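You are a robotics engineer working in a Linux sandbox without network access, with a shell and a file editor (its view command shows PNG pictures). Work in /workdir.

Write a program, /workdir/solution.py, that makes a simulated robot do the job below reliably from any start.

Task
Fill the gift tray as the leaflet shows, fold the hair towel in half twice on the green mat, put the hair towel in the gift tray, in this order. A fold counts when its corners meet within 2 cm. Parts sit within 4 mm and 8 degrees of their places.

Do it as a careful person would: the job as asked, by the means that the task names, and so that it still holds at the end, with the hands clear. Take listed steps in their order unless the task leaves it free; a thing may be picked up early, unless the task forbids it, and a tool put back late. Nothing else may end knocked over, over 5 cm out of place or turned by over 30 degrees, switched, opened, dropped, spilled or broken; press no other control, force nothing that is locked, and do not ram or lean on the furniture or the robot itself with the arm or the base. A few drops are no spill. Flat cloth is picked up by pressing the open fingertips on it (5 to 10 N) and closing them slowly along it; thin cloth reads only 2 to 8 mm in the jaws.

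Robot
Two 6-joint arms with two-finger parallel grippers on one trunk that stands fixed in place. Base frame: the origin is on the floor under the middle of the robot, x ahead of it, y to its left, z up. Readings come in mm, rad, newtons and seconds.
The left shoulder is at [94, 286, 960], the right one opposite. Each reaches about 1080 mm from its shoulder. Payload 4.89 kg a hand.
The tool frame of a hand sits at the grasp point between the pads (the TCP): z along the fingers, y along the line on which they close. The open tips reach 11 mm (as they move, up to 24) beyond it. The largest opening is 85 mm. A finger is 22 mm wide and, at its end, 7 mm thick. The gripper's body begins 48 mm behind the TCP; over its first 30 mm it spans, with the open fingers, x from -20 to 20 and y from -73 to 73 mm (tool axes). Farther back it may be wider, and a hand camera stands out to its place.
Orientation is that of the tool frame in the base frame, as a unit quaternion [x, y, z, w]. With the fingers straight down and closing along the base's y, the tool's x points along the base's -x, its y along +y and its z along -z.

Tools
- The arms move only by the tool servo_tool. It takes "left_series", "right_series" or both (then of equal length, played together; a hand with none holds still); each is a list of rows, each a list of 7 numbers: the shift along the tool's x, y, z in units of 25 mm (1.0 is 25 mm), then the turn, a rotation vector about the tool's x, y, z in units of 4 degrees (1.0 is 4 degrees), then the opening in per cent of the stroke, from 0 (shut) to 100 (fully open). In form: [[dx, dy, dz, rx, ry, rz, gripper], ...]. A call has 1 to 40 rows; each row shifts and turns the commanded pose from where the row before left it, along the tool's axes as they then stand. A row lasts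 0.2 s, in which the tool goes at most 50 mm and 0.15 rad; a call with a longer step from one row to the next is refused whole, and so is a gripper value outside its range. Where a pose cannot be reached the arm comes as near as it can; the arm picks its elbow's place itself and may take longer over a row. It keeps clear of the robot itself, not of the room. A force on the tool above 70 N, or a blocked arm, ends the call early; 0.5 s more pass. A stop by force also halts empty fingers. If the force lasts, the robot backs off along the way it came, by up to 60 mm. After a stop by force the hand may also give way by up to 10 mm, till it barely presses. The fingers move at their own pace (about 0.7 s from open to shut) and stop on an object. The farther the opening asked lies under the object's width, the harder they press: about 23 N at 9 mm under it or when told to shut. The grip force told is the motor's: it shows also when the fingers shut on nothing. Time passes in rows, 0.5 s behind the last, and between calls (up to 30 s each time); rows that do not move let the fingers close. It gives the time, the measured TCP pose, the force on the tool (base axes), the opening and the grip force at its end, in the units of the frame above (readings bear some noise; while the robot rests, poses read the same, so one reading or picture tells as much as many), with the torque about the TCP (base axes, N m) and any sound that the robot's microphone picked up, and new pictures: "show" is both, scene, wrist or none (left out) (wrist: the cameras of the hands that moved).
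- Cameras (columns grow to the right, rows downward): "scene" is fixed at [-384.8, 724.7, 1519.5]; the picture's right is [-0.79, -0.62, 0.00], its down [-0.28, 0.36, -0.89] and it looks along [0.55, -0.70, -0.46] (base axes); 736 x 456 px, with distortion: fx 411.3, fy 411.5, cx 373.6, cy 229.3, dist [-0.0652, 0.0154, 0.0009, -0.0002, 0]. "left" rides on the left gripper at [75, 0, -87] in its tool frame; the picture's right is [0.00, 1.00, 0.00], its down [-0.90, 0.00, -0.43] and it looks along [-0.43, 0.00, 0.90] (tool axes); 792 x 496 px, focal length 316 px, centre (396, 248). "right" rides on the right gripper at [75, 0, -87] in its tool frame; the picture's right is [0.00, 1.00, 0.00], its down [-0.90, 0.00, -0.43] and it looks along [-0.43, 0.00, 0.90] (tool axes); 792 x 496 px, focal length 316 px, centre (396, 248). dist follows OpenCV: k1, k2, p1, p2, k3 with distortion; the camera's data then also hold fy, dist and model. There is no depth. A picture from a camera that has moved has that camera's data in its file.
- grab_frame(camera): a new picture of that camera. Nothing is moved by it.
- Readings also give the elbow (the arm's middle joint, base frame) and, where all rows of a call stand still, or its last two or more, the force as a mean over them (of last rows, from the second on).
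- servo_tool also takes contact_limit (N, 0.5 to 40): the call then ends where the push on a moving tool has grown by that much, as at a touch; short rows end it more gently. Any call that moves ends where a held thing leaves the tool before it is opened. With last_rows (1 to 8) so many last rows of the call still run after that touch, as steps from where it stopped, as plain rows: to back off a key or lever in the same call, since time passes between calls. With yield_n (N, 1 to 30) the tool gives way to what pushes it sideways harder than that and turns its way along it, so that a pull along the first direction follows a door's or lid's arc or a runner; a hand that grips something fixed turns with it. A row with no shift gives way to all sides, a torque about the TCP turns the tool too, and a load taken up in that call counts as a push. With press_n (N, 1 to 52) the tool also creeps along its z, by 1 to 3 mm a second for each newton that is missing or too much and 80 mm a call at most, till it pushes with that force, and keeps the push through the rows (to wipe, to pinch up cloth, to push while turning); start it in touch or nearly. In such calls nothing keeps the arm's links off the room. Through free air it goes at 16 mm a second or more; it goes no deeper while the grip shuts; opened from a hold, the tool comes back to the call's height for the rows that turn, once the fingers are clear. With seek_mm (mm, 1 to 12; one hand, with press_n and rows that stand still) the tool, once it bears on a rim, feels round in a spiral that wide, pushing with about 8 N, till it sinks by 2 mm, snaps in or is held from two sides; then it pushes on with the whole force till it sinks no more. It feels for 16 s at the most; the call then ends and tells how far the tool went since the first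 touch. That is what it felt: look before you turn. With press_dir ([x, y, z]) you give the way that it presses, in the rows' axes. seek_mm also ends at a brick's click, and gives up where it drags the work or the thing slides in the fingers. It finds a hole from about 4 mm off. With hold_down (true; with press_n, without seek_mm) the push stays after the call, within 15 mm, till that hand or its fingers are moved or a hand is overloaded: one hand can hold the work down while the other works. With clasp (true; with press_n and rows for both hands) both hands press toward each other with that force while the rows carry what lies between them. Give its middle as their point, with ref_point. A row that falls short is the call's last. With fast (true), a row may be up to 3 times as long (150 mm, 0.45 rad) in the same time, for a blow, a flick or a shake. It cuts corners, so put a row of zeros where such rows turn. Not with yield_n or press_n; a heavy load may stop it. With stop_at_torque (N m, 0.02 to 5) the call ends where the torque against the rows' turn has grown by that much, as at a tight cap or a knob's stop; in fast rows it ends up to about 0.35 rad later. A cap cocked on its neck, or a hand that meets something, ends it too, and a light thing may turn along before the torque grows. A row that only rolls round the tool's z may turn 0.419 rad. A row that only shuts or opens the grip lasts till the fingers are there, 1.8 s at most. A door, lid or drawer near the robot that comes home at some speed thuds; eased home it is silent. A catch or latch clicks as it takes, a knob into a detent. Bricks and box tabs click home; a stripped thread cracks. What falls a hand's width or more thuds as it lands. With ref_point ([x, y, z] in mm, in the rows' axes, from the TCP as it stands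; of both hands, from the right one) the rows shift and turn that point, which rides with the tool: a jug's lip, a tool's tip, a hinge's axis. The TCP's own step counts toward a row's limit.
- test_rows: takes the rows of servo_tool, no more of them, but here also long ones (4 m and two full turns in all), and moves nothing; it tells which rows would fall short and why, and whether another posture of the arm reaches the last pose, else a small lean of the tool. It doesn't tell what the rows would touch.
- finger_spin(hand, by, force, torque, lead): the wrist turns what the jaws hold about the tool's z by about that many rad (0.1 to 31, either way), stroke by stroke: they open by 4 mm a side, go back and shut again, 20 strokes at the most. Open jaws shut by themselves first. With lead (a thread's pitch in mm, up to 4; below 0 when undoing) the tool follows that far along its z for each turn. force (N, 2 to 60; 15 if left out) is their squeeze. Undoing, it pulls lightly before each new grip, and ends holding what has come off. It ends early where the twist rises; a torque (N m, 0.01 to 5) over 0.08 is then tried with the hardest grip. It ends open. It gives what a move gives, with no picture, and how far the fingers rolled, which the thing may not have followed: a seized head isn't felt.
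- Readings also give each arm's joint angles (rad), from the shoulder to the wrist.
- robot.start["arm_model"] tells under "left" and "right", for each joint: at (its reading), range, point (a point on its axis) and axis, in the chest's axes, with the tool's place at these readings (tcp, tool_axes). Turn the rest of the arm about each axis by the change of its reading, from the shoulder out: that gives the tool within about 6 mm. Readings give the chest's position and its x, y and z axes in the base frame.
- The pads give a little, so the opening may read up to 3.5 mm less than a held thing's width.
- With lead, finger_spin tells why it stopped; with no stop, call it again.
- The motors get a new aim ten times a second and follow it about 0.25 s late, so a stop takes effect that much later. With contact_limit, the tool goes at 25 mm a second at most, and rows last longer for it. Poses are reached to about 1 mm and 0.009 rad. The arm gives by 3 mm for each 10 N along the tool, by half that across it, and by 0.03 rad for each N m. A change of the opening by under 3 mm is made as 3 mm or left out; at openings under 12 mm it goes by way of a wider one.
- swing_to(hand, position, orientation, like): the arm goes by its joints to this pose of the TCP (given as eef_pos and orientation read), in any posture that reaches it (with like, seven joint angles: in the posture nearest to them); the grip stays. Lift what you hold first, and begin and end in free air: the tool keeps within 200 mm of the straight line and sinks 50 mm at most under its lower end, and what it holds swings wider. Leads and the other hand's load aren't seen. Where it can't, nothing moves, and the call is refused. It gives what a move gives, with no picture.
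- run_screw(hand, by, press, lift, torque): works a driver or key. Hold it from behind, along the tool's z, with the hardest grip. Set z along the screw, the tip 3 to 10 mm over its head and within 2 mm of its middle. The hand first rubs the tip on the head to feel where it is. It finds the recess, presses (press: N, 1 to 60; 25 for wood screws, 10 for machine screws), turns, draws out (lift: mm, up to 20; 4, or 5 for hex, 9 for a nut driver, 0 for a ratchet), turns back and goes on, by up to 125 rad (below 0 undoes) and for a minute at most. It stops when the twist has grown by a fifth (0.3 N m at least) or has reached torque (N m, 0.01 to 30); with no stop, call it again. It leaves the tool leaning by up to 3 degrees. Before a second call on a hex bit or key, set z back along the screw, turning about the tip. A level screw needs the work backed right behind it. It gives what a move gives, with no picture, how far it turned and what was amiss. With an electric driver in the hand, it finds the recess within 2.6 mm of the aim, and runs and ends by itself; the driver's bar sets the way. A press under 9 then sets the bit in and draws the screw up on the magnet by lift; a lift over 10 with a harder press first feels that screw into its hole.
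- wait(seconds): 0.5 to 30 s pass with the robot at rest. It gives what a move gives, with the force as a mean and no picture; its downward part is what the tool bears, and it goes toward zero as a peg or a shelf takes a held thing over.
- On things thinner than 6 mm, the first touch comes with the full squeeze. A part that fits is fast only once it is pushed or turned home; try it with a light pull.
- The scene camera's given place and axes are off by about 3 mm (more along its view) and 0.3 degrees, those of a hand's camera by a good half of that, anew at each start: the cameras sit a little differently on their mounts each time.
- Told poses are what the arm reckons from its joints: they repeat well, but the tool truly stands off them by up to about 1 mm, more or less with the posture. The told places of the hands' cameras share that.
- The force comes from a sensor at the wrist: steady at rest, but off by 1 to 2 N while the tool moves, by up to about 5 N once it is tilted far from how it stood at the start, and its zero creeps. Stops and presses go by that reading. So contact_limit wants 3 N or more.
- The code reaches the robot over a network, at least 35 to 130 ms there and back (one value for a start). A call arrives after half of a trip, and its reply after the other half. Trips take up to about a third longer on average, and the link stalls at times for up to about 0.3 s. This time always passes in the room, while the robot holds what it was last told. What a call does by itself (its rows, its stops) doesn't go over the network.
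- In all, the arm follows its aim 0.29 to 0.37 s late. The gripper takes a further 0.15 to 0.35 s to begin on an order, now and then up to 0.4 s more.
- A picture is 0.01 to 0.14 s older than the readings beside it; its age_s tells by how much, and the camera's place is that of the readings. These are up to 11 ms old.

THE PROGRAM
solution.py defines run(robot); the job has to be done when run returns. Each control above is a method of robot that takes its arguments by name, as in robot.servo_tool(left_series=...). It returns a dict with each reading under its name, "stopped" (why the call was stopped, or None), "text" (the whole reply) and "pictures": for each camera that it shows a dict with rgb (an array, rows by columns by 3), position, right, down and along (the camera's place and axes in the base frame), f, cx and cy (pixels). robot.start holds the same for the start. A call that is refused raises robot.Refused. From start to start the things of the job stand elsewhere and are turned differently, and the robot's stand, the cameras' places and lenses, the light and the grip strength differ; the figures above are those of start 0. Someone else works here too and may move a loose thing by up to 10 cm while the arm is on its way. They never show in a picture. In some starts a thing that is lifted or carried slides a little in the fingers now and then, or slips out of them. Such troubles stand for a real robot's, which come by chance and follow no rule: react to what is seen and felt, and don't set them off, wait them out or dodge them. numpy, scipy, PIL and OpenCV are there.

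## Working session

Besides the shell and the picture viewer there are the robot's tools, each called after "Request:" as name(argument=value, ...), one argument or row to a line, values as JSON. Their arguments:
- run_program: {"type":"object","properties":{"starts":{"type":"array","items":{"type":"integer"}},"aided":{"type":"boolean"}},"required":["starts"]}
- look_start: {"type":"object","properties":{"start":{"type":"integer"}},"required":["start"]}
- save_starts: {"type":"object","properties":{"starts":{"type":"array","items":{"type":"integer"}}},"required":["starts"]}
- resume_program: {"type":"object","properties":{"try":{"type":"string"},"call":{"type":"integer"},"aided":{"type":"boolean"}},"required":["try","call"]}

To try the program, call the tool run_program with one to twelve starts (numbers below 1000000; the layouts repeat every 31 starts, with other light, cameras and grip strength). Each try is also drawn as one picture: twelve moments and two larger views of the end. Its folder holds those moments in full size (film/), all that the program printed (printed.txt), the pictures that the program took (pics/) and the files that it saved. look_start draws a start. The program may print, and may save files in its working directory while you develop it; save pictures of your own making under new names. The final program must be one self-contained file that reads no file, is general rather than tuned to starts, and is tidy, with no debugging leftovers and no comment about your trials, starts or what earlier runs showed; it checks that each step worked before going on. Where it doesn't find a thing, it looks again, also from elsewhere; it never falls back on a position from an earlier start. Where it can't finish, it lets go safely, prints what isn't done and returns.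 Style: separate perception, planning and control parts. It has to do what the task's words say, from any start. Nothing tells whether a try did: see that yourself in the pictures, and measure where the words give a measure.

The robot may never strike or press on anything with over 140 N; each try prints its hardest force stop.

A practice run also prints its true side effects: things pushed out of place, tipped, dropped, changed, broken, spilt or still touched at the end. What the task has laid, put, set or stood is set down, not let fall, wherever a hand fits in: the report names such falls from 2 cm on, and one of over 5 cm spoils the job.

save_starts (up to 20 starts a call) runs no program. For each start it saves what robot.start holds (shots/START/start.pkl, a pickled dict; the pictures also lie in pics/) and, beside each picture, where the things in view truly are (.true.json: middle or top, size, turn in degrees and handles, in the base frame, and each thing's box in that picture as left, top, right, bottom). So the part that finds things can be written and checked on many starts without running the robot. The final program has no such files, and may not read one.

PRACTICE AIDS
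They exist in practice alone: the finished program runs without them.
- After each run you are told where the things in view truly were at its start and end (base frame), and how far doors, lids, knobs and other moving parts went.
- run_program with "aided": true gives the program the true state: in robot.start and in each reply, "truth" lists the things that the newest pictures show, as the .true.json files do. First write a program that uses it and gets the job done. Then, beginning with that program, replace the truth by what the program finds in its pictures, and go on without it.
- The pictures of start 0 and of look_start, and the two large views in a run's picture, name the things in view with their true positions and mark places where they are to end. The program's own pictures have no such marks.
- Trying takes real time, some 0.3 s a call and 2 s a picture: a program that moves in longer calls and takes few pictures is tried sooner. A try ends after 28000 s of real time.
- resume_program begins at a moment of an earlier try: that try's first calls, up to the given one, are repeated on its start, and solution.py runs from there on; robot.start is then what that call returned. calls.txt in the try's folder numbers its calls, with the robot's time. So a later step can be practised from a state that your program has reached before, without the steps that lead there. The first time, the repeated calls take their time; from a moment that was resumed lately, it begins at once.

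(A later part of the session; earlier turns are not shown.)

```bash
cd /workdir && wc -l src/*.py dev/*.py
```

```text
   154 src/a_base.py
   210 src/b_see.py
   144 src/d_plan.py
   107 src/e_control.py
   160 src/f_tray.py
    24 src/h_run.py
    19 dev/e1.py
    88 dev/e10.py
    53 dev/e11.py
    31 dev/e12.py
    96 dev/e13.py
    83 dev/e14.py
    20 dev/e15.py
    12 dev/e16.py
    20 dev/e2.py
    18 dev/e3.py
    18 dev/e4.py
    29 dev/e5.py
    19 dev/e6.py
    21 dev/e7.py
    20 dev/e8.py
    61 dev/e9.py
    28 dev/fake.py
    31 dev/fitcoll.py
    31 dev/fitcoll2.py
    11 dev/fitcoll3.py
    17 dev/geo.py
    14 dev/heaps.py
    62 dev/lib0.py
     4 dev/load.py
    17 dev/mont.py
     3 dev/note.py
   120 dev/p1_base.py
    77 dev/p2_control.py
    15 dev/summ.py
    12 dev/t2.py
    14 dev/t_kin.py
    10 dev/t_layout.py
     8 dev/truth.py
     7 dev/x1.py
   140 dev/x_cloth.py
    86 dev/x_common.py
  2114 total
```

```bash
cd /workdir && cat src/a_base.py src/b_see.py
```

```text
"""Fill the gift tray, fold the hair towel twice on the mat and lay it in the tray."""

import itertools
from dataclasses import dataclass

import cv2
import numpy as np
from scipy import ndimage, optimize
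from scipy.spatial.transform import Rotation

HANDS = ("left", "right")
UP = np.array([0.0, 0.0, 1.0])
DEG = np.pi / 180

# Sizes of the things and of the gripper, in mm. On the table, u points to the back and v to the left.
TABLE = 740.0
MAT_TOP = TABLE + 2
MAT_SIZE = (336.0, 480.0)
TRAY_SIZE = (268.0, 268.0)
TRAY_FLOOR = TABLE + 5
TRAY_RIM = TABLE + 35
WELL_RIM = TABLE + 27
WELL_RADIUS = 19.5
WELL_ROW = -98.0
POCKET_SIZE = (35.0, 56.5)
DIVIDER = -63.0
BAY = 34.0
BAY_SIZE = (190.0, 258.0)
BOTTLE_RADIUS, BOTTLE_HEIGHT, SHOULDER_HEIGHT, CAP_RADIUS = 16.0, 84.0, 64.0, 11.5
SOAP_SIZE = (28.0, 50.0, 40.0)
TOWEL_WIDTH, TOWEL_LENGTH, LAYER = 272.0, 415.0, 6.0
STROKE = 85.0
FINGER_TIP = 21.0
CAMERA = np.array([75.0, 0.0, -87.0])


@dataclass(frozen=True)
class Part:
    name: str
    hue: float | None
    seat: float


# The leaflet's order, with each bottle's hue and each part's place along the tray's front row.
PARTS = (Part("shampoo", 120.0, 97.0), Part("conditioner", 285.0, 39.5),
         Part("shower gel", 208.0, -18.0), Part("soap", None, -86.0))


class Setback(Exception):
    """A step did not work out and has to be tried again or given up."""


# ================================================================ geometry

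def unit(v):
    v = np.asarray(v, float)
    return v / max(np.linalg.norm(v), 1e-9)


def length(v):
    return float(np.linalg.norm(v))


def heading(angle):
    return np.array([np.cos(angle), np.sin(angle)])


def bearing(v):
    return float(np.arctan2(v[1], v[0]))


def leftward(v):
    return np.array([-v[1], v[0]])


def wrap(angle, period=2 * np.pi):
    return (angle + period / 2) % period - period / 2


def at(xy, z):
    """Points on the table, lifted to a height."""
    xy = np.asarray(xy, float)[..., :2]
    return np.concatenate([xy, np.broadcast_to(z, xy.shape[:-1])[..., None]], axis=-1)


def turn(axis, angle):
    return Rotation.from_rotvec(unit(axis) * angle).as_matrix()


def swing(direction, angle):
    """The turn that swings a downward finger's tip toward a level direction."""
    return turn(np.cross(at(direction, 0.0), UP), angle)


def tool_axes(yaw, tilt=0.0):
    """Fingers down, the camera facing `yaw`; `tilt` swings the fingertips that way too."""
    return swing(heading(yaw), tilt) @ turn(UP, yaw) @ np.diag([-1.0, 1.0, -1.0])


def other_hand(hand):
    return HANDS[1 - HANDS.index(hand)]


@dataclass
class Frame:
    """A place and a direction on the table."""
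    o: np.ndarray
    yaw: float

    @property
    def u(self):
        return heading(self.yaw)

    @property
    def v(self):
        return leftward(self.u)

    def point(self, u, v):
        return self.o + np.multiply.outer(u, self.u) + np.multiply.outer(v, self.v)

    def local(self, xy):
        return (np.asarray(xy)[..., :2] - self.o) @ np.array([self.u, self.v]).T

    def moved(self, u, v, angle=0.0):
        return Frame(self.point(u, v), self.yaw + angle)

    def facing(self, direction, period=np.pi):
        """The same rectangle, with the one of its like directions that is nearest to a given one."""
        return Frame(self.o, bearing(direction) + wrap(self.yaw - bearing(direction), period))

    def corners(self, size):
        return self.point(np.array([-1, 1, 1, -1]) * size[0] / 2, np.array([-1, -1, 1, 1]) * size[1] / 2)


@dataclass
class Pose:
    p: np.ndarray
    R: np.ndarray

    def shifted(self, by):
        return Pose(self.p + by, self.R)

    def raised(self, z):
        return Pose(at(self.p, z), self.R)

    def toward(self, other, share):
        spin = Rotation.from_matrix(self.R.T @ other.R).as_rotvec()
        return Pose(self.p + share * (other.p - self.p),
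                    self.R @ Rotation.from_rotvec(share * spin).as_matrix())

    def angle_to(self, other):
        return float(np.arccos(np.clip((np.trace(self.R.T @ other.R) - 1) / 2, -1, 1)))


# ============================================================== perception

class Colours:
    """Colour classes of a picture, from ratios that the light's strength does not change."""

    def __init__(self, rgb):
        r, g, b = np.moveaxis(rgb + 4.0, -1, 0)
        self.rgb, self.red, self.yellow, self.level = rgb, np.log(r / g), np.log(g / b), g

    def mat(self):
        return (self.red < -0.09) & (np.abs(self.yellow - 0.1) < 0.22) & (self.level > 25)

    def terry(self):
        return (self.yellow > 0.63) & (self.red > 0.08) & (self.red < 0.55)

    def wood(self):
        return (self.red > 0.1) & (self.red < 0.7) & (self.yellow > 0.12) & (self.yellow < 0.63)

    def pale(self):
        return (self.red > -0.13) & (self.red + self.yellow < 0.42) & (self.yellow > -0.1) & (self.level > 90)

    def hued(self, hue):
        h, s, v = np.moveaxis(cv2.cvtColor(self.rgb / np.float32(255), cv2.COLOR_RGB2HSV), -1, 0)
        return (np.abs(wrap(h - hue, 360)) < 24) & (s > 0.25) & (v > 0.1)


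@dataclass
class Plan:
    """A top view of one level: rows run along the frame's u, columns along its v."""
    rgb: np.ndarray
    seen: np.ndarray
    frame: Frame
    step: float

    def place(self, row, column):
        rows, columns = self.seen.shape
        return self.frame.point((row - (rows - 1) / 2) * self.step, (column - (columns - 1) / 2) * self.step)

    def places(self):
        return self.place(*np.indices(self.seen.shape))


class View:
    """A hand camera's picture; `error` is how far the camera's given place is off."""

    def __init__(self, picture, opening, error=0.0):
        self.rgb = picture["rgb"].astype(np.float32)
        self.eye = np.array(picture["position"]) - error
        self.axes = np.array([picture[k] for k in ("right", "down", "along")])
        self.focal, self.centre = picture["f"], np.array([picture["cx"], picture["cy"]]) - 0.5
        side = np.array([[0.11, 0.075], [0.16, 0.28], [0.38, 0.31], [1.1, 0.8], [1.1, 2.0]])
        side += np.array([[0.37, 0.05], [0.48, 0.06], [0.66, 0.1], [0.5, 0.0], [0.5, 0.0]]) * opening / STROKE
        gripper = self.centre + self.focal * np.vstack([side, side[::-1] * [-1, 1]])
        self.clear = cv2.fillPoly(np.ones(self.rgb.shape[:2], np.float32), [gripper.astype(np.int32)], 0)

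    def project(self, points):
        ray = (points - self.eye) @ self.axes.T
        return self.centre + self.focal * ray[..., :2] / np.maximum(ray[..., 2:], 1e-3)

    def sample(self, image, points):
        """The image's values at a grid of points in the room."""
        return cv2.remap(image, self.project(points).astype(np.float32), None, cv2.INTER_LINEAR)

    def plan(self, frame, size, z, step):
        plan = Plan(None, np.zeros((int(size[0] / step), int(size[1] / step)), bool), frame, step)
        points = at(plan.places(), z)
        blur = max(0.6, 0.4 * step * self.focal / (self.eye[2] - z))
        plan.rgb = self.sample(cv2.GaussianBlur(self.rgb, (0, 0), blur), points)
        plan.seen = self.sample(self.clear, points) > 0.99
        return plan


def disc(radius, step, inner=-1.0):
    """An averaging kernel in the shape of a disc or ring."""
    reach = int(20 / step)
    r = np.hypot(*np.mgrid[-reach:reach + 1, -reach:reach + 1]) * step
    kernel = np.clip((radius - r) / step + 0.5, 0, 1) * np.clip((r - inner) / step + 0.5, 0, 1)
    return (kernel / kernel.sum()).astype(np.float32)


def best_rectangle(plan, votes, size, yaws, border, allowed=True):
    """The rectangle that has the most votes inside and the fewest around it, and its share of them."""
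    reach = int((np.hypot(*size) / 2 + 1.5 * border) / plan.step)
    offsets = np.moveaxis(np.mgrid[-reach:reach + 1, -reach:reach + 1], 0, -1) * plan.step
    best = (-np.inf, None)
    for yaw in yaws:
        outside = (np.abs(Frame(np.zeros(2), yaw).local(offsets)) - np.array(size) / 2).max(-1)
        kernel = (np.clip(-outside / plan.step * 2, -1, 1) * (outside < border)).astype(np.float32)
        score = np.where(allowed, cv2.filter2D(votes.astype(np.float32), -1, kernel,
                                               borderType=cv2.BORDER_CONSTANT), -np.inf)
        peak = np.unravel_index(score.argmax(), score.shape)
        if score[peak] > best[0]:
            best = (score[peak], Frame(plan.place(*peak), plan.frame.yaw + yaw))
    return best[1], best[0] * plan.step ** 2 / np.prod(size)


def find_mat_and_tray(views):
    """Rough frames of the mat and the tray, both facing the back of the table, or None."""
    room = Frame(np.array([720.0, 50.0]), 0.0), (1150, 1600)
    plans = [view.plan(*room, MAT_TOP, 5.0) for view in views]
    tones = [Colours(plan.rgb) for plan in plans]
    votes = sum(p.seen * (c.mat() * 1.0 - c.wood()) for p, c in zip(plans, tones))
    mat, share = best_rectangle(plans[0], np.sign(votes), MAT_SIZE, np.arange(0, 180, 1.5) * DEG, 30)
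    if share < 0.45:
        return None
    votes, marks = 0, 0
    for view, plan, tone in zip(views, plans, tones):
        green = plan.seen & tone.mat() & (np.abs(mat.local(plan.places())) < np.array(MAT_SIZE) / 2).all(-1)
        if green.sum() > 200:
            higher = view.plan(*room, TRAY_RIM - 8, 5.0)
            colours = Colours(higher.rgb)
            dark = colours.level < 1.1 * np.median(tone.level[green])
            votes += higher.seen * (colours.wood() * (dark * 2.0 - 1) - colours.mat())
            marks += higher.seen & (colours.hued(PARTS[1].hue) | colours.hued(PARTS[2].hue))
    places = plans[0].places()
    beside = np.linalg.norm(places - mat.o, axis=-1) < 600
    tray, share = best_rectangle(plans[0], np.sign(votes), TRAY_SIZE, np.arange(0, 90, 1.5) * DEG, 20, beside)
    marks = (marks > 0) & (np.linalg.norm(places - tray.o, axis=-1) < 300)
    if share < 0.45 or marks.sum() < 10:
        return None
    mat = mat.facing(tray.o - np.median(places[marks], axis=0))
    return mat, tray.facing(mat.u, np.pi / 2)


def rim_model():
    """Points on the tops of the tray's inner walls, with the directions across these walls."""
    ring = heading(np.arange(0, 360, 10) * DEG).T
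    points = [at([WELL_ROW, part.seat] + WELL_RADIUS * ring, WELL_RIM) for part in PARTS[:3]]
    across = [ring] * 3
    for axis, side in itertools.product(np.eye(2), (-1, 1)):
        along = np.outer(np.linspace(-0.42, 0.42, 12), axis[::-1] * POCKET_SIZE)
        points.append(at([WELL_ROW, PARTS[3].seat] + side * axis * POCKET_SIZE / 2 + along, WELL_RIM))
        across.append(np.tile(axis, (12, 1)))
    points.append(at([[DIVIDER, v] for v in np.linspace(-120, 120, 48)], TRAY_RIM))
    across.append(np.tile([1.0, 0.0], (48, 1)))
    return np.vstack(points), at(np.vstack(across), 0.0)


def match(view, image, guess, probes, reach, angle):
    """Shift and turn a pattern to where the image is brightest on its first probes against the others."""
    level = np.log(cv2.GaussianBlur(image, (0, 0), 0.7) + 4)

    def contrast(moves):
        frames = [guess.moved(*move) for move in moves]
        on, *off = (np.array([at(f.point(p[:, 0], p[:, 1]), p[:, 2]) for f in frames]) for p in probes)
        step = view.sample(level, on) - np.mean([view.sample(level, p) for p in off], axis=0)
        seen = view.sample(view.clear, on) > 0.99
        return (0.4 * np.tanh(step / 0.4) * seen).sum(1) / np.maximum(seen.sum(1), 0.4 * seen.shape[1])

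    move, spans = np.zeros(3), np.array([reach, reach, angle])
    for counts in ((int(1.5 * reach) | 1,) * 2 + (9,), (7, 7, 7), (7, 7, 7)):
        axes = [np.unique(np.linspace(-span, span, count)) for span, count in zip(spans, counts)]
        moves = move + np.array(list(itertools.product(*axes)))
        scores = contrast(moves)
        move, spans = moves[scores.argmax()], spans * 2 / (np.array(counts) - 1)
    return guess.moved(*move), float(scores.max())


def fit_tray(view, guess, reach=6.0):
    """The tray's frame from the light tops of its inner walls, or None where they are not near the guess."""
    points, across = rim_model()
    tray, score = match(view, view.rgb[..., 0], guess, (points, points - 2.8 * across, points + 2.8 * across),
                        reach, 0.4 * reach * DEG)
    note('tray', round(score, 2))
    return tray if score > 0.12 else None


def find_bottle(view, hue, around, size, foot):
    """Where a bottle of this hue stands: a white cap over a coloured shoulder."""
    step = 1.0
    caps = view.plan(around, size, foot + BOTTLE_HEIGHT, step)
    white = np.log(caps.rgb.min(-1) + 4)
    standing_out = cv2.filter2D(white, -1, disc(CAP_RADIUS - 1, step) - disc(CAP_RADIUS + 4, step, CAP_RADIUS + 1))
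    capped = cv2.filter2D(Colours(caps.rgb).pale() * np.float32(caps.seen), -1, disc(CAP_RADIUS - 2, step))
    colour = Colours(view.plan(around, size, foot + SHOULDER_HEIGHT, step).rgb).hued(hue)
    ringed = cv2.filter2D(np.float32(colour), -1, disc(BOTTLE_RADIUS - 0.5, step, CAP_RADIUS + 1.5))
    score = np.clip(standing_out, 0, None) * ringed * (capped > 0.8)
    peak = np.unravel_index(score.argmax(), score.shape)
    note('bottle', round(float(standing_out[peak]), 2), round(float(ringed[peak]), 2))
    if score[peak] < 0.08:
        return None
    ring = heading(np.arange(0, 360, 10) * DEG).T
    probes = [at((CAP_RADIUS + side) * ring, foot + BOTTLE_HEIGHT) for side in (-1.5, 1.5)]
    return match(view, view.rgb.min(-1), Frame(caps.place(*peak), 0.0), probes, 2.5, 0.0)[0]


def find_soap(view, around, size, foot):
    """The frame of the standing soap's pale top, u across it."""
    top = foot + SOAP_SIZE[2]
    plan = view.plan(around, size, top, 1.5)
    colours = Colours(plan.rgb)
    cream = colours.pale() & (colours.level > 0.65 * np.percentile(colours.level[plan.seen], 99.5))
    soap, share = best_rectangle(plan, plan.seen * (cream * 2.0 - 1), SOAP_SIZE[:2], np.arange(0, 180, 6) * DEG, 6)
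    note('soap', round(share, 2))
    if share < 1.0:
        return None
    probes = [[], []]
    for axis, side, share in itertools.product(np.eye(2), (-1, 1), np.linspace(-0.4, 0.4, 10)):
        edge = (side * axis / 2 + share * axis[::-1]) * SOAP_SIZE[:2]
        probes[0].append(edge - 1.5 * side * axis)
        probes[1].append(edge + 1.5 * side * axis)
    return match(view, view.rgb[..., 2], soap, [at(p, top) for p in probes], 3.5, 6 * DEG)[0]


def find_part(view, part, around, size, foot=TABLE):
    if part.hue is None:
        return find_soap(view, around, size, foot)
    return find_bottle(view, part.hue, around, size, foot)
```

```bash
cd /workdir && cat src/d_plan.py src/e_control.py
```

```text
# ================================================================ planning

ROW_TIME = 0.2
ROW_TURN = 0.14
SAFE = TABLE + 140


class Arm:
    """Closed-form kinematics of one arm in its elbow-up posture."""

    def __init__(self, model, chest):
        pts = np.array(model["point"], float) + chest
        axis = np.array(model["axis"], float)
        self.base = pts[0]
        self.limits = np.array(model["range"], float)[[0, 1, 3, 4, 5, 6]]
        self.mirror = -axis[0][2]
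        side = axis[1]

        def in_plane(a, b):
            return length((b - a) - ((b - a) @ side) * side)

        self.upper = in_plane(pts[1], pts[3])
        self.fore = in_plane(pts[3], pts[4])
        self.shoulder_offset = (pts[1] - pts[0]) @ side
        self.wrist_offset = (pts[5] - pts[0]) @ side
        self.wrist = (pts[6] - pts[5]) @ axis[5] * self.mirror
        self.hand = (np.array(model["tcp"]) + chest - pts[5]) @ np.array(model["tool_axes"])[2]

    def solve(self, pose):
        """Joint angles and link points for a pose, or None where it is out of reach."""
        z = pose.R[:, 2]
        centre = pose.p - self.hand * z
        radius = length((centre - self.base)[:2])
        if radius < 1.5 * abs(self.wrist_offset):
            return None
        azimuth = bearing(centre - self.base) - np.arcsin(self.wrist_offset / radius)
        ahead = at(heading(azimuth), 0.0)
        side = np.cross(UP, ahead)
        if abs(z @ side) > 0.95:
            return None
        neck = unit(np.cross(z, side))
        wrist = centre - self.wrist * neck - self.wrist_offset * side
        r, h = (wrist - self.base) @ ahead, wrist[2] - self.base[2]
        bend = (r * r + h * h - self.upper ** 2 - self.fore ** 2) / (2 * self.upper * self.fore)
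        if abs(bend) > 1:
            return None
        bend = np.arccos(bend)
        lift = np.arctan2(r, h) - np.arctan2(self.fore * np.sin(bend), self.upper + self.fore * np.cos(bend))
        pitch = np.arctan2(neck[2], neck @ ahead)
        roll = np.arctan2(pose.R[:, 1] @ neck, -pose.R[:, 0] @ neck)
        joints = np.array([-self.mirror * azimuth, lift, bend, lift + bend + pitch,
                           np.arccos(-self.mirror * z @ side), -self.mirror * roll])
        elbow = self.base + self.upper * (np.sin(lift) * ahead + np.cos(lift) * UP)
        return joints, dict(side=side, elbow=elbow, wrist=wrist, neck=neck, centre=centre)


class Room:
    """Tells which poses the arms reach clear of each other and of the leaflets and wall behind the mat."""

    RADII = np.array([42, 42, 42, 42, 42, 38, 25, 25, 12.0])
    GAP = 10.0

    def __init__(self, start):
        self.arms = {h: Arm(start["arm_model"][h], np.array(start["chest position"])) for h in HANDS}
        self.mat = None
        self.leaflet_foot = MAT_SIZE[0] / 2 + 60

    def body(self, hand, pose):
        """Points along the forearm, wrist, gripper and camera, or None where the pose cannot be taken."""
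        arm = self.arms[hand]
        joints, link = arm.solve(pose) or (None, None)
        if link is None or joints[2] < 0.25 or (np.abs(joints - arm.limits.mean(1)) + 0.06
                                                 > np.ptp(arm.limits, axis=1) / 2).any():
            return None
        inward, nape = link["side"] * np.sign(arm.wrist_offset), link["centre"] - 100 * link["neck"]
        z = pose.R[:, 2]
        tool = pose.p + np.array([[0, 0, -140], [0, 0, -70], [0, 30, -50], [0, -30, -50], [30, 0, -100],
                                  [75, 0, -95], [0, 0, -40], [0, 0, 10]]) @ pose.R.T
        ends = np.vstack([link["elbow"], link["wrist"], link["wrist"] - 35 * inward, link["wrist"] + 60 * inward,
                          link["wrist"], nape, nape - 35 * link["neck"], link["centre"],
                          link["centre"] - 35 * z, link["centre"] + 100 * z, tool]).reshape(-1, 2, 1, 3)
        points = ends[:, 0] + np.linspace(0, 1, 10)[:, None] * (ends[:, 1] - ends[:, 0])
        if self.mat is not None:
            height = points[..., 2] - self.RADII[:, None] - TABLE
            limit = np.where(height < 280, self.leaflet_foot + 0.45 * np.maximum(height, 0), 440)
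            if (self.mat.local(points)[..., 0] + self.RADII[:, None] > limit).any():
                return None
        return points

    def allows(self, poses):
        bodies = [self.body(hand, pose) for hand, pose in poses.items()]
        if any(body is None for body in bodies):
            return False
        if len(bodies) == 1:
            return True
        apart = np.linalg.norm(bodies[0][:, None, :, None] - bodies[1][None, :, None, :], axis=-1).min((2, 3))
        return bool((apart - self.RADII[:, None] - self.RADII).min() > self.GAP)

    def allows_tracks(self, tracks, resting=None):
        return all(self.allows({**(resting or {}), **dict(zip(tracks, poses))}) for poses in zip(*tracks.values()))

    def rest(self, hand):
        """A pose out of the other hand's way."""
        side = np.sign(self.arms[hand].base[1])
        poses = [Pose(np.array([480.0, side * y, TABLE + 340]), tool_axes(0.0)) for y in (460, 380, 300, 220)]
        return next((pose for pose in poses if self.allows({hand: pose})), poses[-1])


def make_tracks(ways, speed, eased=False):
    """One pose a row through each hand's waypoints, in step; `eased` starts and stops gently."""
    legs = max(len(way) for way in ways.values()) - 1
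    ways = {h: list(way) + [way[-1]] * (legs + 1 - len(way)) for h, way in ways.items()}
    rows = np.array([max(max(length(w[k + 1].p - w[k].p) / (speed * ROW_TIME), w[k].angle_to(w[k + 1]) / ROW_TURN)
                         for w in ways.values()) for k in range(legs)])
    if eased:
        pace = np.convolve(np.ones(max(1, int(np.ceil(rows.sum())))), np.hanning(6)[1:-1])
        times = np.cumsum(pace) / pace.sum() * rows.sum()
    else:
        rows = np.ceil(rows - 1e-3)
        times = np.arange(max(1, rows.sum())) + 1
    stations = np.interp(times, np.r_[0, np.cumsum(rows + 1e-9)], np.arange(legs + 1))
    stations = [(min(int(s), legs - 1), s) for s in stations]
    return {h: [way[k].toward(way[k + 1], s - k) for k, s in stations] for h, way in ways.items()}


def overhead_way(start, *goals):
    """Up, across above everything that stands on the table, and down."""
    return [start] + [pose.raised(max(pose.p[2], SAFE)) for pose in (start, *goals)] + [goals[-1]]


def viewpoint(target, height, yaw, slant=0.0, lead=0.0):
    """The pose whose camera sees a point from a height, `slant` off the vertical and `lead` off the fingers' line."""
    axes = tool_axes(yaw, slant - lead)
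    return Pose(at(target - heading(yaw) * height * np.tan(slant), TABLE + height) - axes @ CAMERA, axes)


def finger_room(xy, yaw, opening, obstacles):
    """How far the open fingers at a place stay from the other parts."""
    gaps = [25.0]
    for u, v in np.abs(Frame(xy, yaw).local(np.reshape(obstacles, (-1, 2)))):
        gaps.append(np.hypot(max(u - 12, 0), max(v - opening / 2 - 22, 0)) - BOTTLE_RADIUS)
    return min(gaps)


# ================================================================= control

class Hands:
    """Turns poses in the base frame into servo rows and keeps the latest readings."""

    GIVE = 0.3  # mm that the arm yields along the tool for each newton

    def __init__(self, robot, room):
        self.robot, self.room = robot, room
        self.reply = robot.start
        self.aim = {h: self.pose(h) for h in HANDS}
        self.jaws = {h: min(self.opening(h), STROKE) for h in HANDS}
        self.camera_error = {h: np.zeros(3) for h in HANDS}

    def pose(self, hand):
        return Pose(np.array(self.reply[hand + "_eef_pos"], float),
                    Rotation.from_quat(self.reply[hand + "_orientation"]).as_matrix())

    def opening(self, hand):
        return float(self.reply[hand + "_opening"])

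    def force(self, hand):
        return np.array(self.reply[hand + "_wrist_force"], float)

    def view(self, hand):
        picture = self.robot.grab_frame(camera=hand)["pictures"][hand]
        return View(picture, self.opening(hand), self.pose(hand).R @ self.camera_error[hand])

    def rows(self, hand, poses, openings):
        rows, now = [], self.aim[hand]
        for pose, opening in zip(poses, openings):
            shift = now.R.T @ (pose.p - now.p) / 25.0
            spin = Rotation.from_matrix(now.R.T @ pose.R).as_rotvec(degrees=True) / 4.0
            rows.append([float(v) for v in (*shift, *spin, np.clip(opening / STROKE * 100, 0, 100))])
            now = pose
        return rows

    def play(self, tracks, jaws=None, **options):
        """Run the tracks, with one opening or one for each row in `jaws`; False if they were stopped."""
        if not self.room.allows_tracks(tracks, self.aim):
            raise Setback("the arms cannot take that way")
        count = len(next(iter(tracks.values())))
        jaws = {h: np.broadcast_to((jaws or {}).get(h, self.jaws[h]), count) for h in tracks}
        for first in range(0, count, 40):
            part = slice(first, first + 40)
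            series = {h + "_series": self.rows(h, tracks[h][part], jaws[h][part]) for h in tracks}
            self.reply = self.robot.servo_tool(**series, **options)
            for hand in tracks:
                aim, now = tracks[hand][part][-1], self.pose(hand)
                if "press_n" in options:
                    aim = now.shifted(self.GIVE * options["press_n"] * now.R[:, 2])
                elif self.reply["stopped"] or length(aim.p - now.p) > 2.5 or aim.angle_to(now) > 0.02:
                    aim = now
                self.aim[hand], self.jaws[hand] = aim, float(jaws[hand][part][-1])
            if self.reply["stopped"]:
                return False
        return True

    def tracks(self, ways, speed, eased=False):
        return make_tracks({h: [self.aim[h], *way] for h, way in ways.items()}, speed, eased)

    def move(self, ways, speed=240.0, jaws=None, eased=False, **options):
        """Go through each hand's waypoints; anything that stops the hands on the way is a setback."""
        if not self.play(self.tracks(ways, speed, eased), jaws, **options):
            raise Setback(self.reply["stopped"])

    def feel(self, hand, goal, limit, speed=25.0):
        """Go toward a pose till the hand meets something; True if it did."""
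        return not self.play(self.tracks({hand: [goal]}, speed), contact_limit=limit)

    def set_jaws(self, openings, rows=1, rest=2):
        """Change the openings over so many rows, with the hands at rest."""
        jaws = {h: np.r_[np.linspace(self.jaws[h], v, rows + 1)[1:], [v] * rest] for h, v in openings.items()}
        return self.play({h: [self.aim[h]] * (rows + rest) for h in openings}, jaws)

    def route(self, goals):
        """Tracks that bring hands to their goals, a hand without one out of the way; None if there are none."""
        rests = {h: self.room.rest(h) for h in HANDS}
        direct = {h: [goal] for h, goal in goals.items()}
        by_rest = {h: [rests[h], goal] for h, goal in goals.items()}
        parking = {h: [rests[h]] for h in HANDS}
        in_turn = {h: [self.aim[h], goals[h]] if h in goals else [rests[h]] for h in HANDS}
        for stops in (direct, {**parking, **direct}, in_turn, by_rest, {**parking, **by_rest}):
            tracks = make_tracks({h: overhead_way(self.aim[h], *way) for h, way in stops.items()}, 240.0)
            if self.room.allows_tracks(tracks, self.aim):
                return tracks
        return None

    def travel(self, choices, jaws=None):
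        """Go to the first of the given sets of goals that can be reached, and return it."""
        for goals in choices:
            tracks = self.route(goals) if self.room.allows(goals) else None
            if tracks:
                if not self.play(tracks, jaws):
                    raise Setback(self.reply["stopped"])
                return goals
        raise Setback("no way to get there")

    def look(self, target, height, yaws, hands=HANDS, slants=(0, 10, 20, 30, 40), lead=12.0):
        """A view of a point on the table, as straight from above as the arms allow."""
        near = sorted(hands, key=lambda h: length(self.room.arms[h].base[:2] - target))
        choices = [{h: viewpoint(target, height, yaw, slant * DEG, lead * DEG)}
                   for slant in slants for h in near for yaw in yaws]
        hand, = self.travel(choices)
        return self.view(hand)
```

```bash
cd /workdir && cat src/f_tray.py src/h_run.py dev/note.py dev/x1.py dev/b.sh
```

```text
# ================================================================= the job

class Bench:
    """What is known about where the mat and the tray are."""

    def __init__(self, hands):
        self.hands = hands
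        self.mat = self.tray = None

    def survey(self):
        """Find the mat and the tray from high above, tilting the cameras further where they are not seen."""
        hands, views = self.hands, []
        for height, tilt in ((440, 12), (480, 30), (480, -10)):
            goals = {h: Pose(at(hands.aim[h].p, TABLE + height), tool_axes(0.0, tilt * DEG)) for h in HANDS}
            near = {h: goal.toward(hands.room.rest(h).raised(goal.p[2]), 0.5) for h, goal in goals.items()}
            hands.travel([goals, near], jaws=dict.fromkeys(HANDS, 0.0))
            views += [hands.view(h) for h in HANDS]
            found = find_mat_and_tray(views)
            if found:
                self.mat, self.tray = found
                hands.room.mat = self.mat
                return
        raise Setback("the mat and the tray are not to be seen")

    def look_at_tray(self, hands=HANDS):
        """A view of the tray's front row and the parts before it, which also brings the tray's frame up to date."""
        for attempt in range(3):
            tray = self.tray
            view = self.hands.look(tray.point(WELL_ROW - 10, 0), 340, tray.yaw + np.array([0, 2, 1, -1]) * 90 * DEG, hands)
            tray = fit_tray(view, tray, 18.0)
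            if tray:
                self.tray = tray
                return view
            self.survey()
        raise Setback("the tray is not to be seen")


class Filler:
    """Puts the bottles and the soap into the tray's front row."""

    LOOK_HEIGHT = 255.0

    def __init__(self, hands, bench):
        self.hands, self.bench = hands, bench
        self.hand = None
        self.places = {}

    def fill(self):
        self.take_stock()
        self.choose_hand()
        self.calibrate()
        for part in PARTS:
            retry(self.hands, 5, lambda: self.put_in(part))

    def take_stock(self):
        view = self.bench.look_at_tray()
        for part in PARTS:
            self.places[part] = find_part(view, part, self.bench.tray.moved(WELL_ROW, 0), (360, 560))

    def choose_hand(self):
        """The hand whose base is nearest to the farthest of the places to be reached."""
        tray, arms = self.bench.tray, self.hands.room.arms
        ends = tray.point(WELL_ROW, np.array([-150, 150]))
        self.hand = min(HANDS, key=lambda h: np.linalg.norm(ends - arms[h].base[:2], axis=1).max())

    def seat(self, part):
        return self.bench.tray.moved(WELL_ROW, part.seat)

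    def look_down(self, xy, yaws):
        return self.hands.look(xy, self.LOOK_HEIGHT, yaws, [self.hand], slants=(0, 8, 16), lead=0.0)

    def calibrate(self):
        """Find the camera's offset on its mount: it changes sides when the row is seen with the hand turned round."""
        hands, middle = self.hands, self.bench.tray.point(WELL_ROW, 0)
        seen = []
        for side in (1, -1):
            view = self.look_down(middle, [self.bench.tray.yaw + side * (90 - k) * DEG for k in (0, 20, 40, -20)])
            tray = fit_tray(view, self.bench.tray, 9.0)
            if tray:
                seen.append((hands.pose(self.hand).R, tray.point(WELL_ROW, 0)))
        if len(seen) == 2 and length(seen[0][1] - seen[1][1]) < 12:
            (first, here), (second, there) = seen
            hands.camera_error[self.hand][:2] += np.linalg.lstsq((first - second)[:2, :2], here - there, rcond=None)[0]
        note('camera error', hands.camera_error[self.hand].round(2))

    def along_row(self):
        """The two ways to hold the hand across the row, the one nearer to its present turn first."""
        facing = bearing(-self.hands.aim[self.hand].R[:, 0])
        return sorted(self.bench.tray.yaw + np.array([90, -90]) * DEG, key=lambda yaw: abs(wrap(yaw - facing)))

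    def put_in(self, part):
        place = self.locate(part)
        if self.is_seated(part, place):
            return
        self.pick(part, place)
        self.insert(part)
        seat = self.seat(part)
        self.places[part] = find_part(self.look_down(seat.o, self.along_row()), part, seat, (120, 120), TRAY_FLOOR)
        if not self.is_seated(part, self.places[part]):
            raise Setback(f"the {part.name} does not sit in its place")

    def is_seated(self, part, place):
        seat = self.seat(part)
        note('seated?', place and seat.local(place.o).round(1))
        return (place is not None and length(place.o - seat.o) < 4
                and (part.hue is not None or abs(wrap(place.yaw - seat.yaw, np.pi)) < 8 * DEG))

    def locate(self, part):
        """The part's place as seen from straight above it."""
        for attempt in range(5):
            known = self.places[part]
            if known:
                place = find_part(self.look_down(known.o, self.along_row()), part, known, (240, 240))
                self.places[part] = place
                if place and length(place.o - known.o) < 12:
                    return place
            if not self.places[part]:
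                self.take_stock()
        raise Setback(f"the {part.name} is not to be seen")

    def pick(self, part, place):
        hands, hand = self.hands, self.hand
        if part.hue is None:
            width, grip = SOAP_SIZE[0], TABLE + SOAP_SIZE[2] - 14 + FINGER_TIP
            yaws = place.yaw + np.array([90, -90]) * DEG
        else:
            width, grip = 2 * BOTTLE_RADIUS, TABLE + BOTTLE_HEIGHT - 24
            yaws = self.along_row()[0] + np.arange(-180, 180, 15) * DEG
        opening = width + 16
        others = [p.o for other, p in self.places.items() if p and other is not part and other.hue is not None]
        yaws = sorted(yaws, key=lambda yaw: abs(wrap(yaw - self.along_row()[0]))
                      - min(finger_room(place.o, yaw, opening, others), 10))
        above = hands.travel([{hand: Pose(at(place.o, grip + 65), tool_axes(yaw))} for yaw in yaws], {hand: opening})[hand]
        hands.view(hand)
        hands.move({hand: [above.raised(grip + 40)]})
        if hands.feel(hand, above.raised(grip), 6):
            raise Setback(f"the fingers met something above the {part.name}")
        hands.set_jaws({hand: width - 12}, rows=3, rest=3)
        note('grip', hands.opening(hand))
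        if abs(hands.opening(hand) - width + 1.5) > 4:
            raise Setback(f"the {part.name} is not in the jaws")
        self.hang = grip - TABLE
        hands.move({hand: [above.raised(TABLE + 105 + self.hang)]}, 150)

    def insert(self, part):
        hands, hand = self.hands, self.hand
        view = self.look_down(self.seat(part).o, self.along_row())
        tray = fit_tray(view, self.bench.tray)
        if not tray:
            raise Setback("the tray has moved")
        self.bench.tray = tray
        down = Pose(at(self.seat(part).o, TRAY_FLOOR + self.hang), tool_axes(self.along_row()[0]))
        hands.move({hand: [down.raised(hands.aim[hand].p[2]), down.raised(WELL_RIM + self.hang + 10)]}, 150)
        hands.view(hand)
        hands.feel(hand, down.shifted([0, 0, -3]), 4)
        note('down', (hands.pose(hand).p - down.p).round(1), hands.force(hand), hands.opening(hand))
        hands.set_jaws({hand: hands.opening(hand) + 12}, rows=2)
        hands.move({hand: [hands.aim[hand].raised(SAFE)]}, 150)


def retry(hands, times, step):
    """Run a step till it works; between tries the hands let go and rise."""
    for left in reversed(range(times)):
        try:
            return step()
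        except Setback as setback:
            note('SETBACK', setback)
            let_go(hands)
            if not left:
                raise


def let_go(hands):
    for hand in HANDS:
        if hands.aim[hand].p[2] < SAFE:
            hands.set_jaws({hand: hands.opening(hand) + 12})
            hands.move({hand: [hands.aim[hand].raised(SAFE)]}, 100)


def run(robot):
    hands = Hands(robot, Room(robot.start))
    bench = Bench(hands)
    bench.survey()
    Filler(hands, bench).fill()


def note(*a): print(*a)
def run(robot):
    hands = Hands(robot, Room(robot.start)); bench = Bench(hands); bench.survey()
    print('mat', bench.mat.o, round(bench.mat.yaw / DEG), 'tray', bench.tray.o, round(bench.tray.yaw / DEG))
    try: Filler(hands, bench).fill()
    except Setback as e: print('GAVE UP', e)
    hands.jaws = dict.fromkeys(HANDS, 0.0)
    hands.look(bench.mat.point(10, -50), 400, bench.mat.yaw + np.array([0, -1, 1]) * 90 * DEG)
# build solution.py from src/ (+ dev/note.py + extra debug files)
cd /workdir; cat src/*.py dev/note.py "$@" > solution.py; python3 -m py_compile solution.py; date
```

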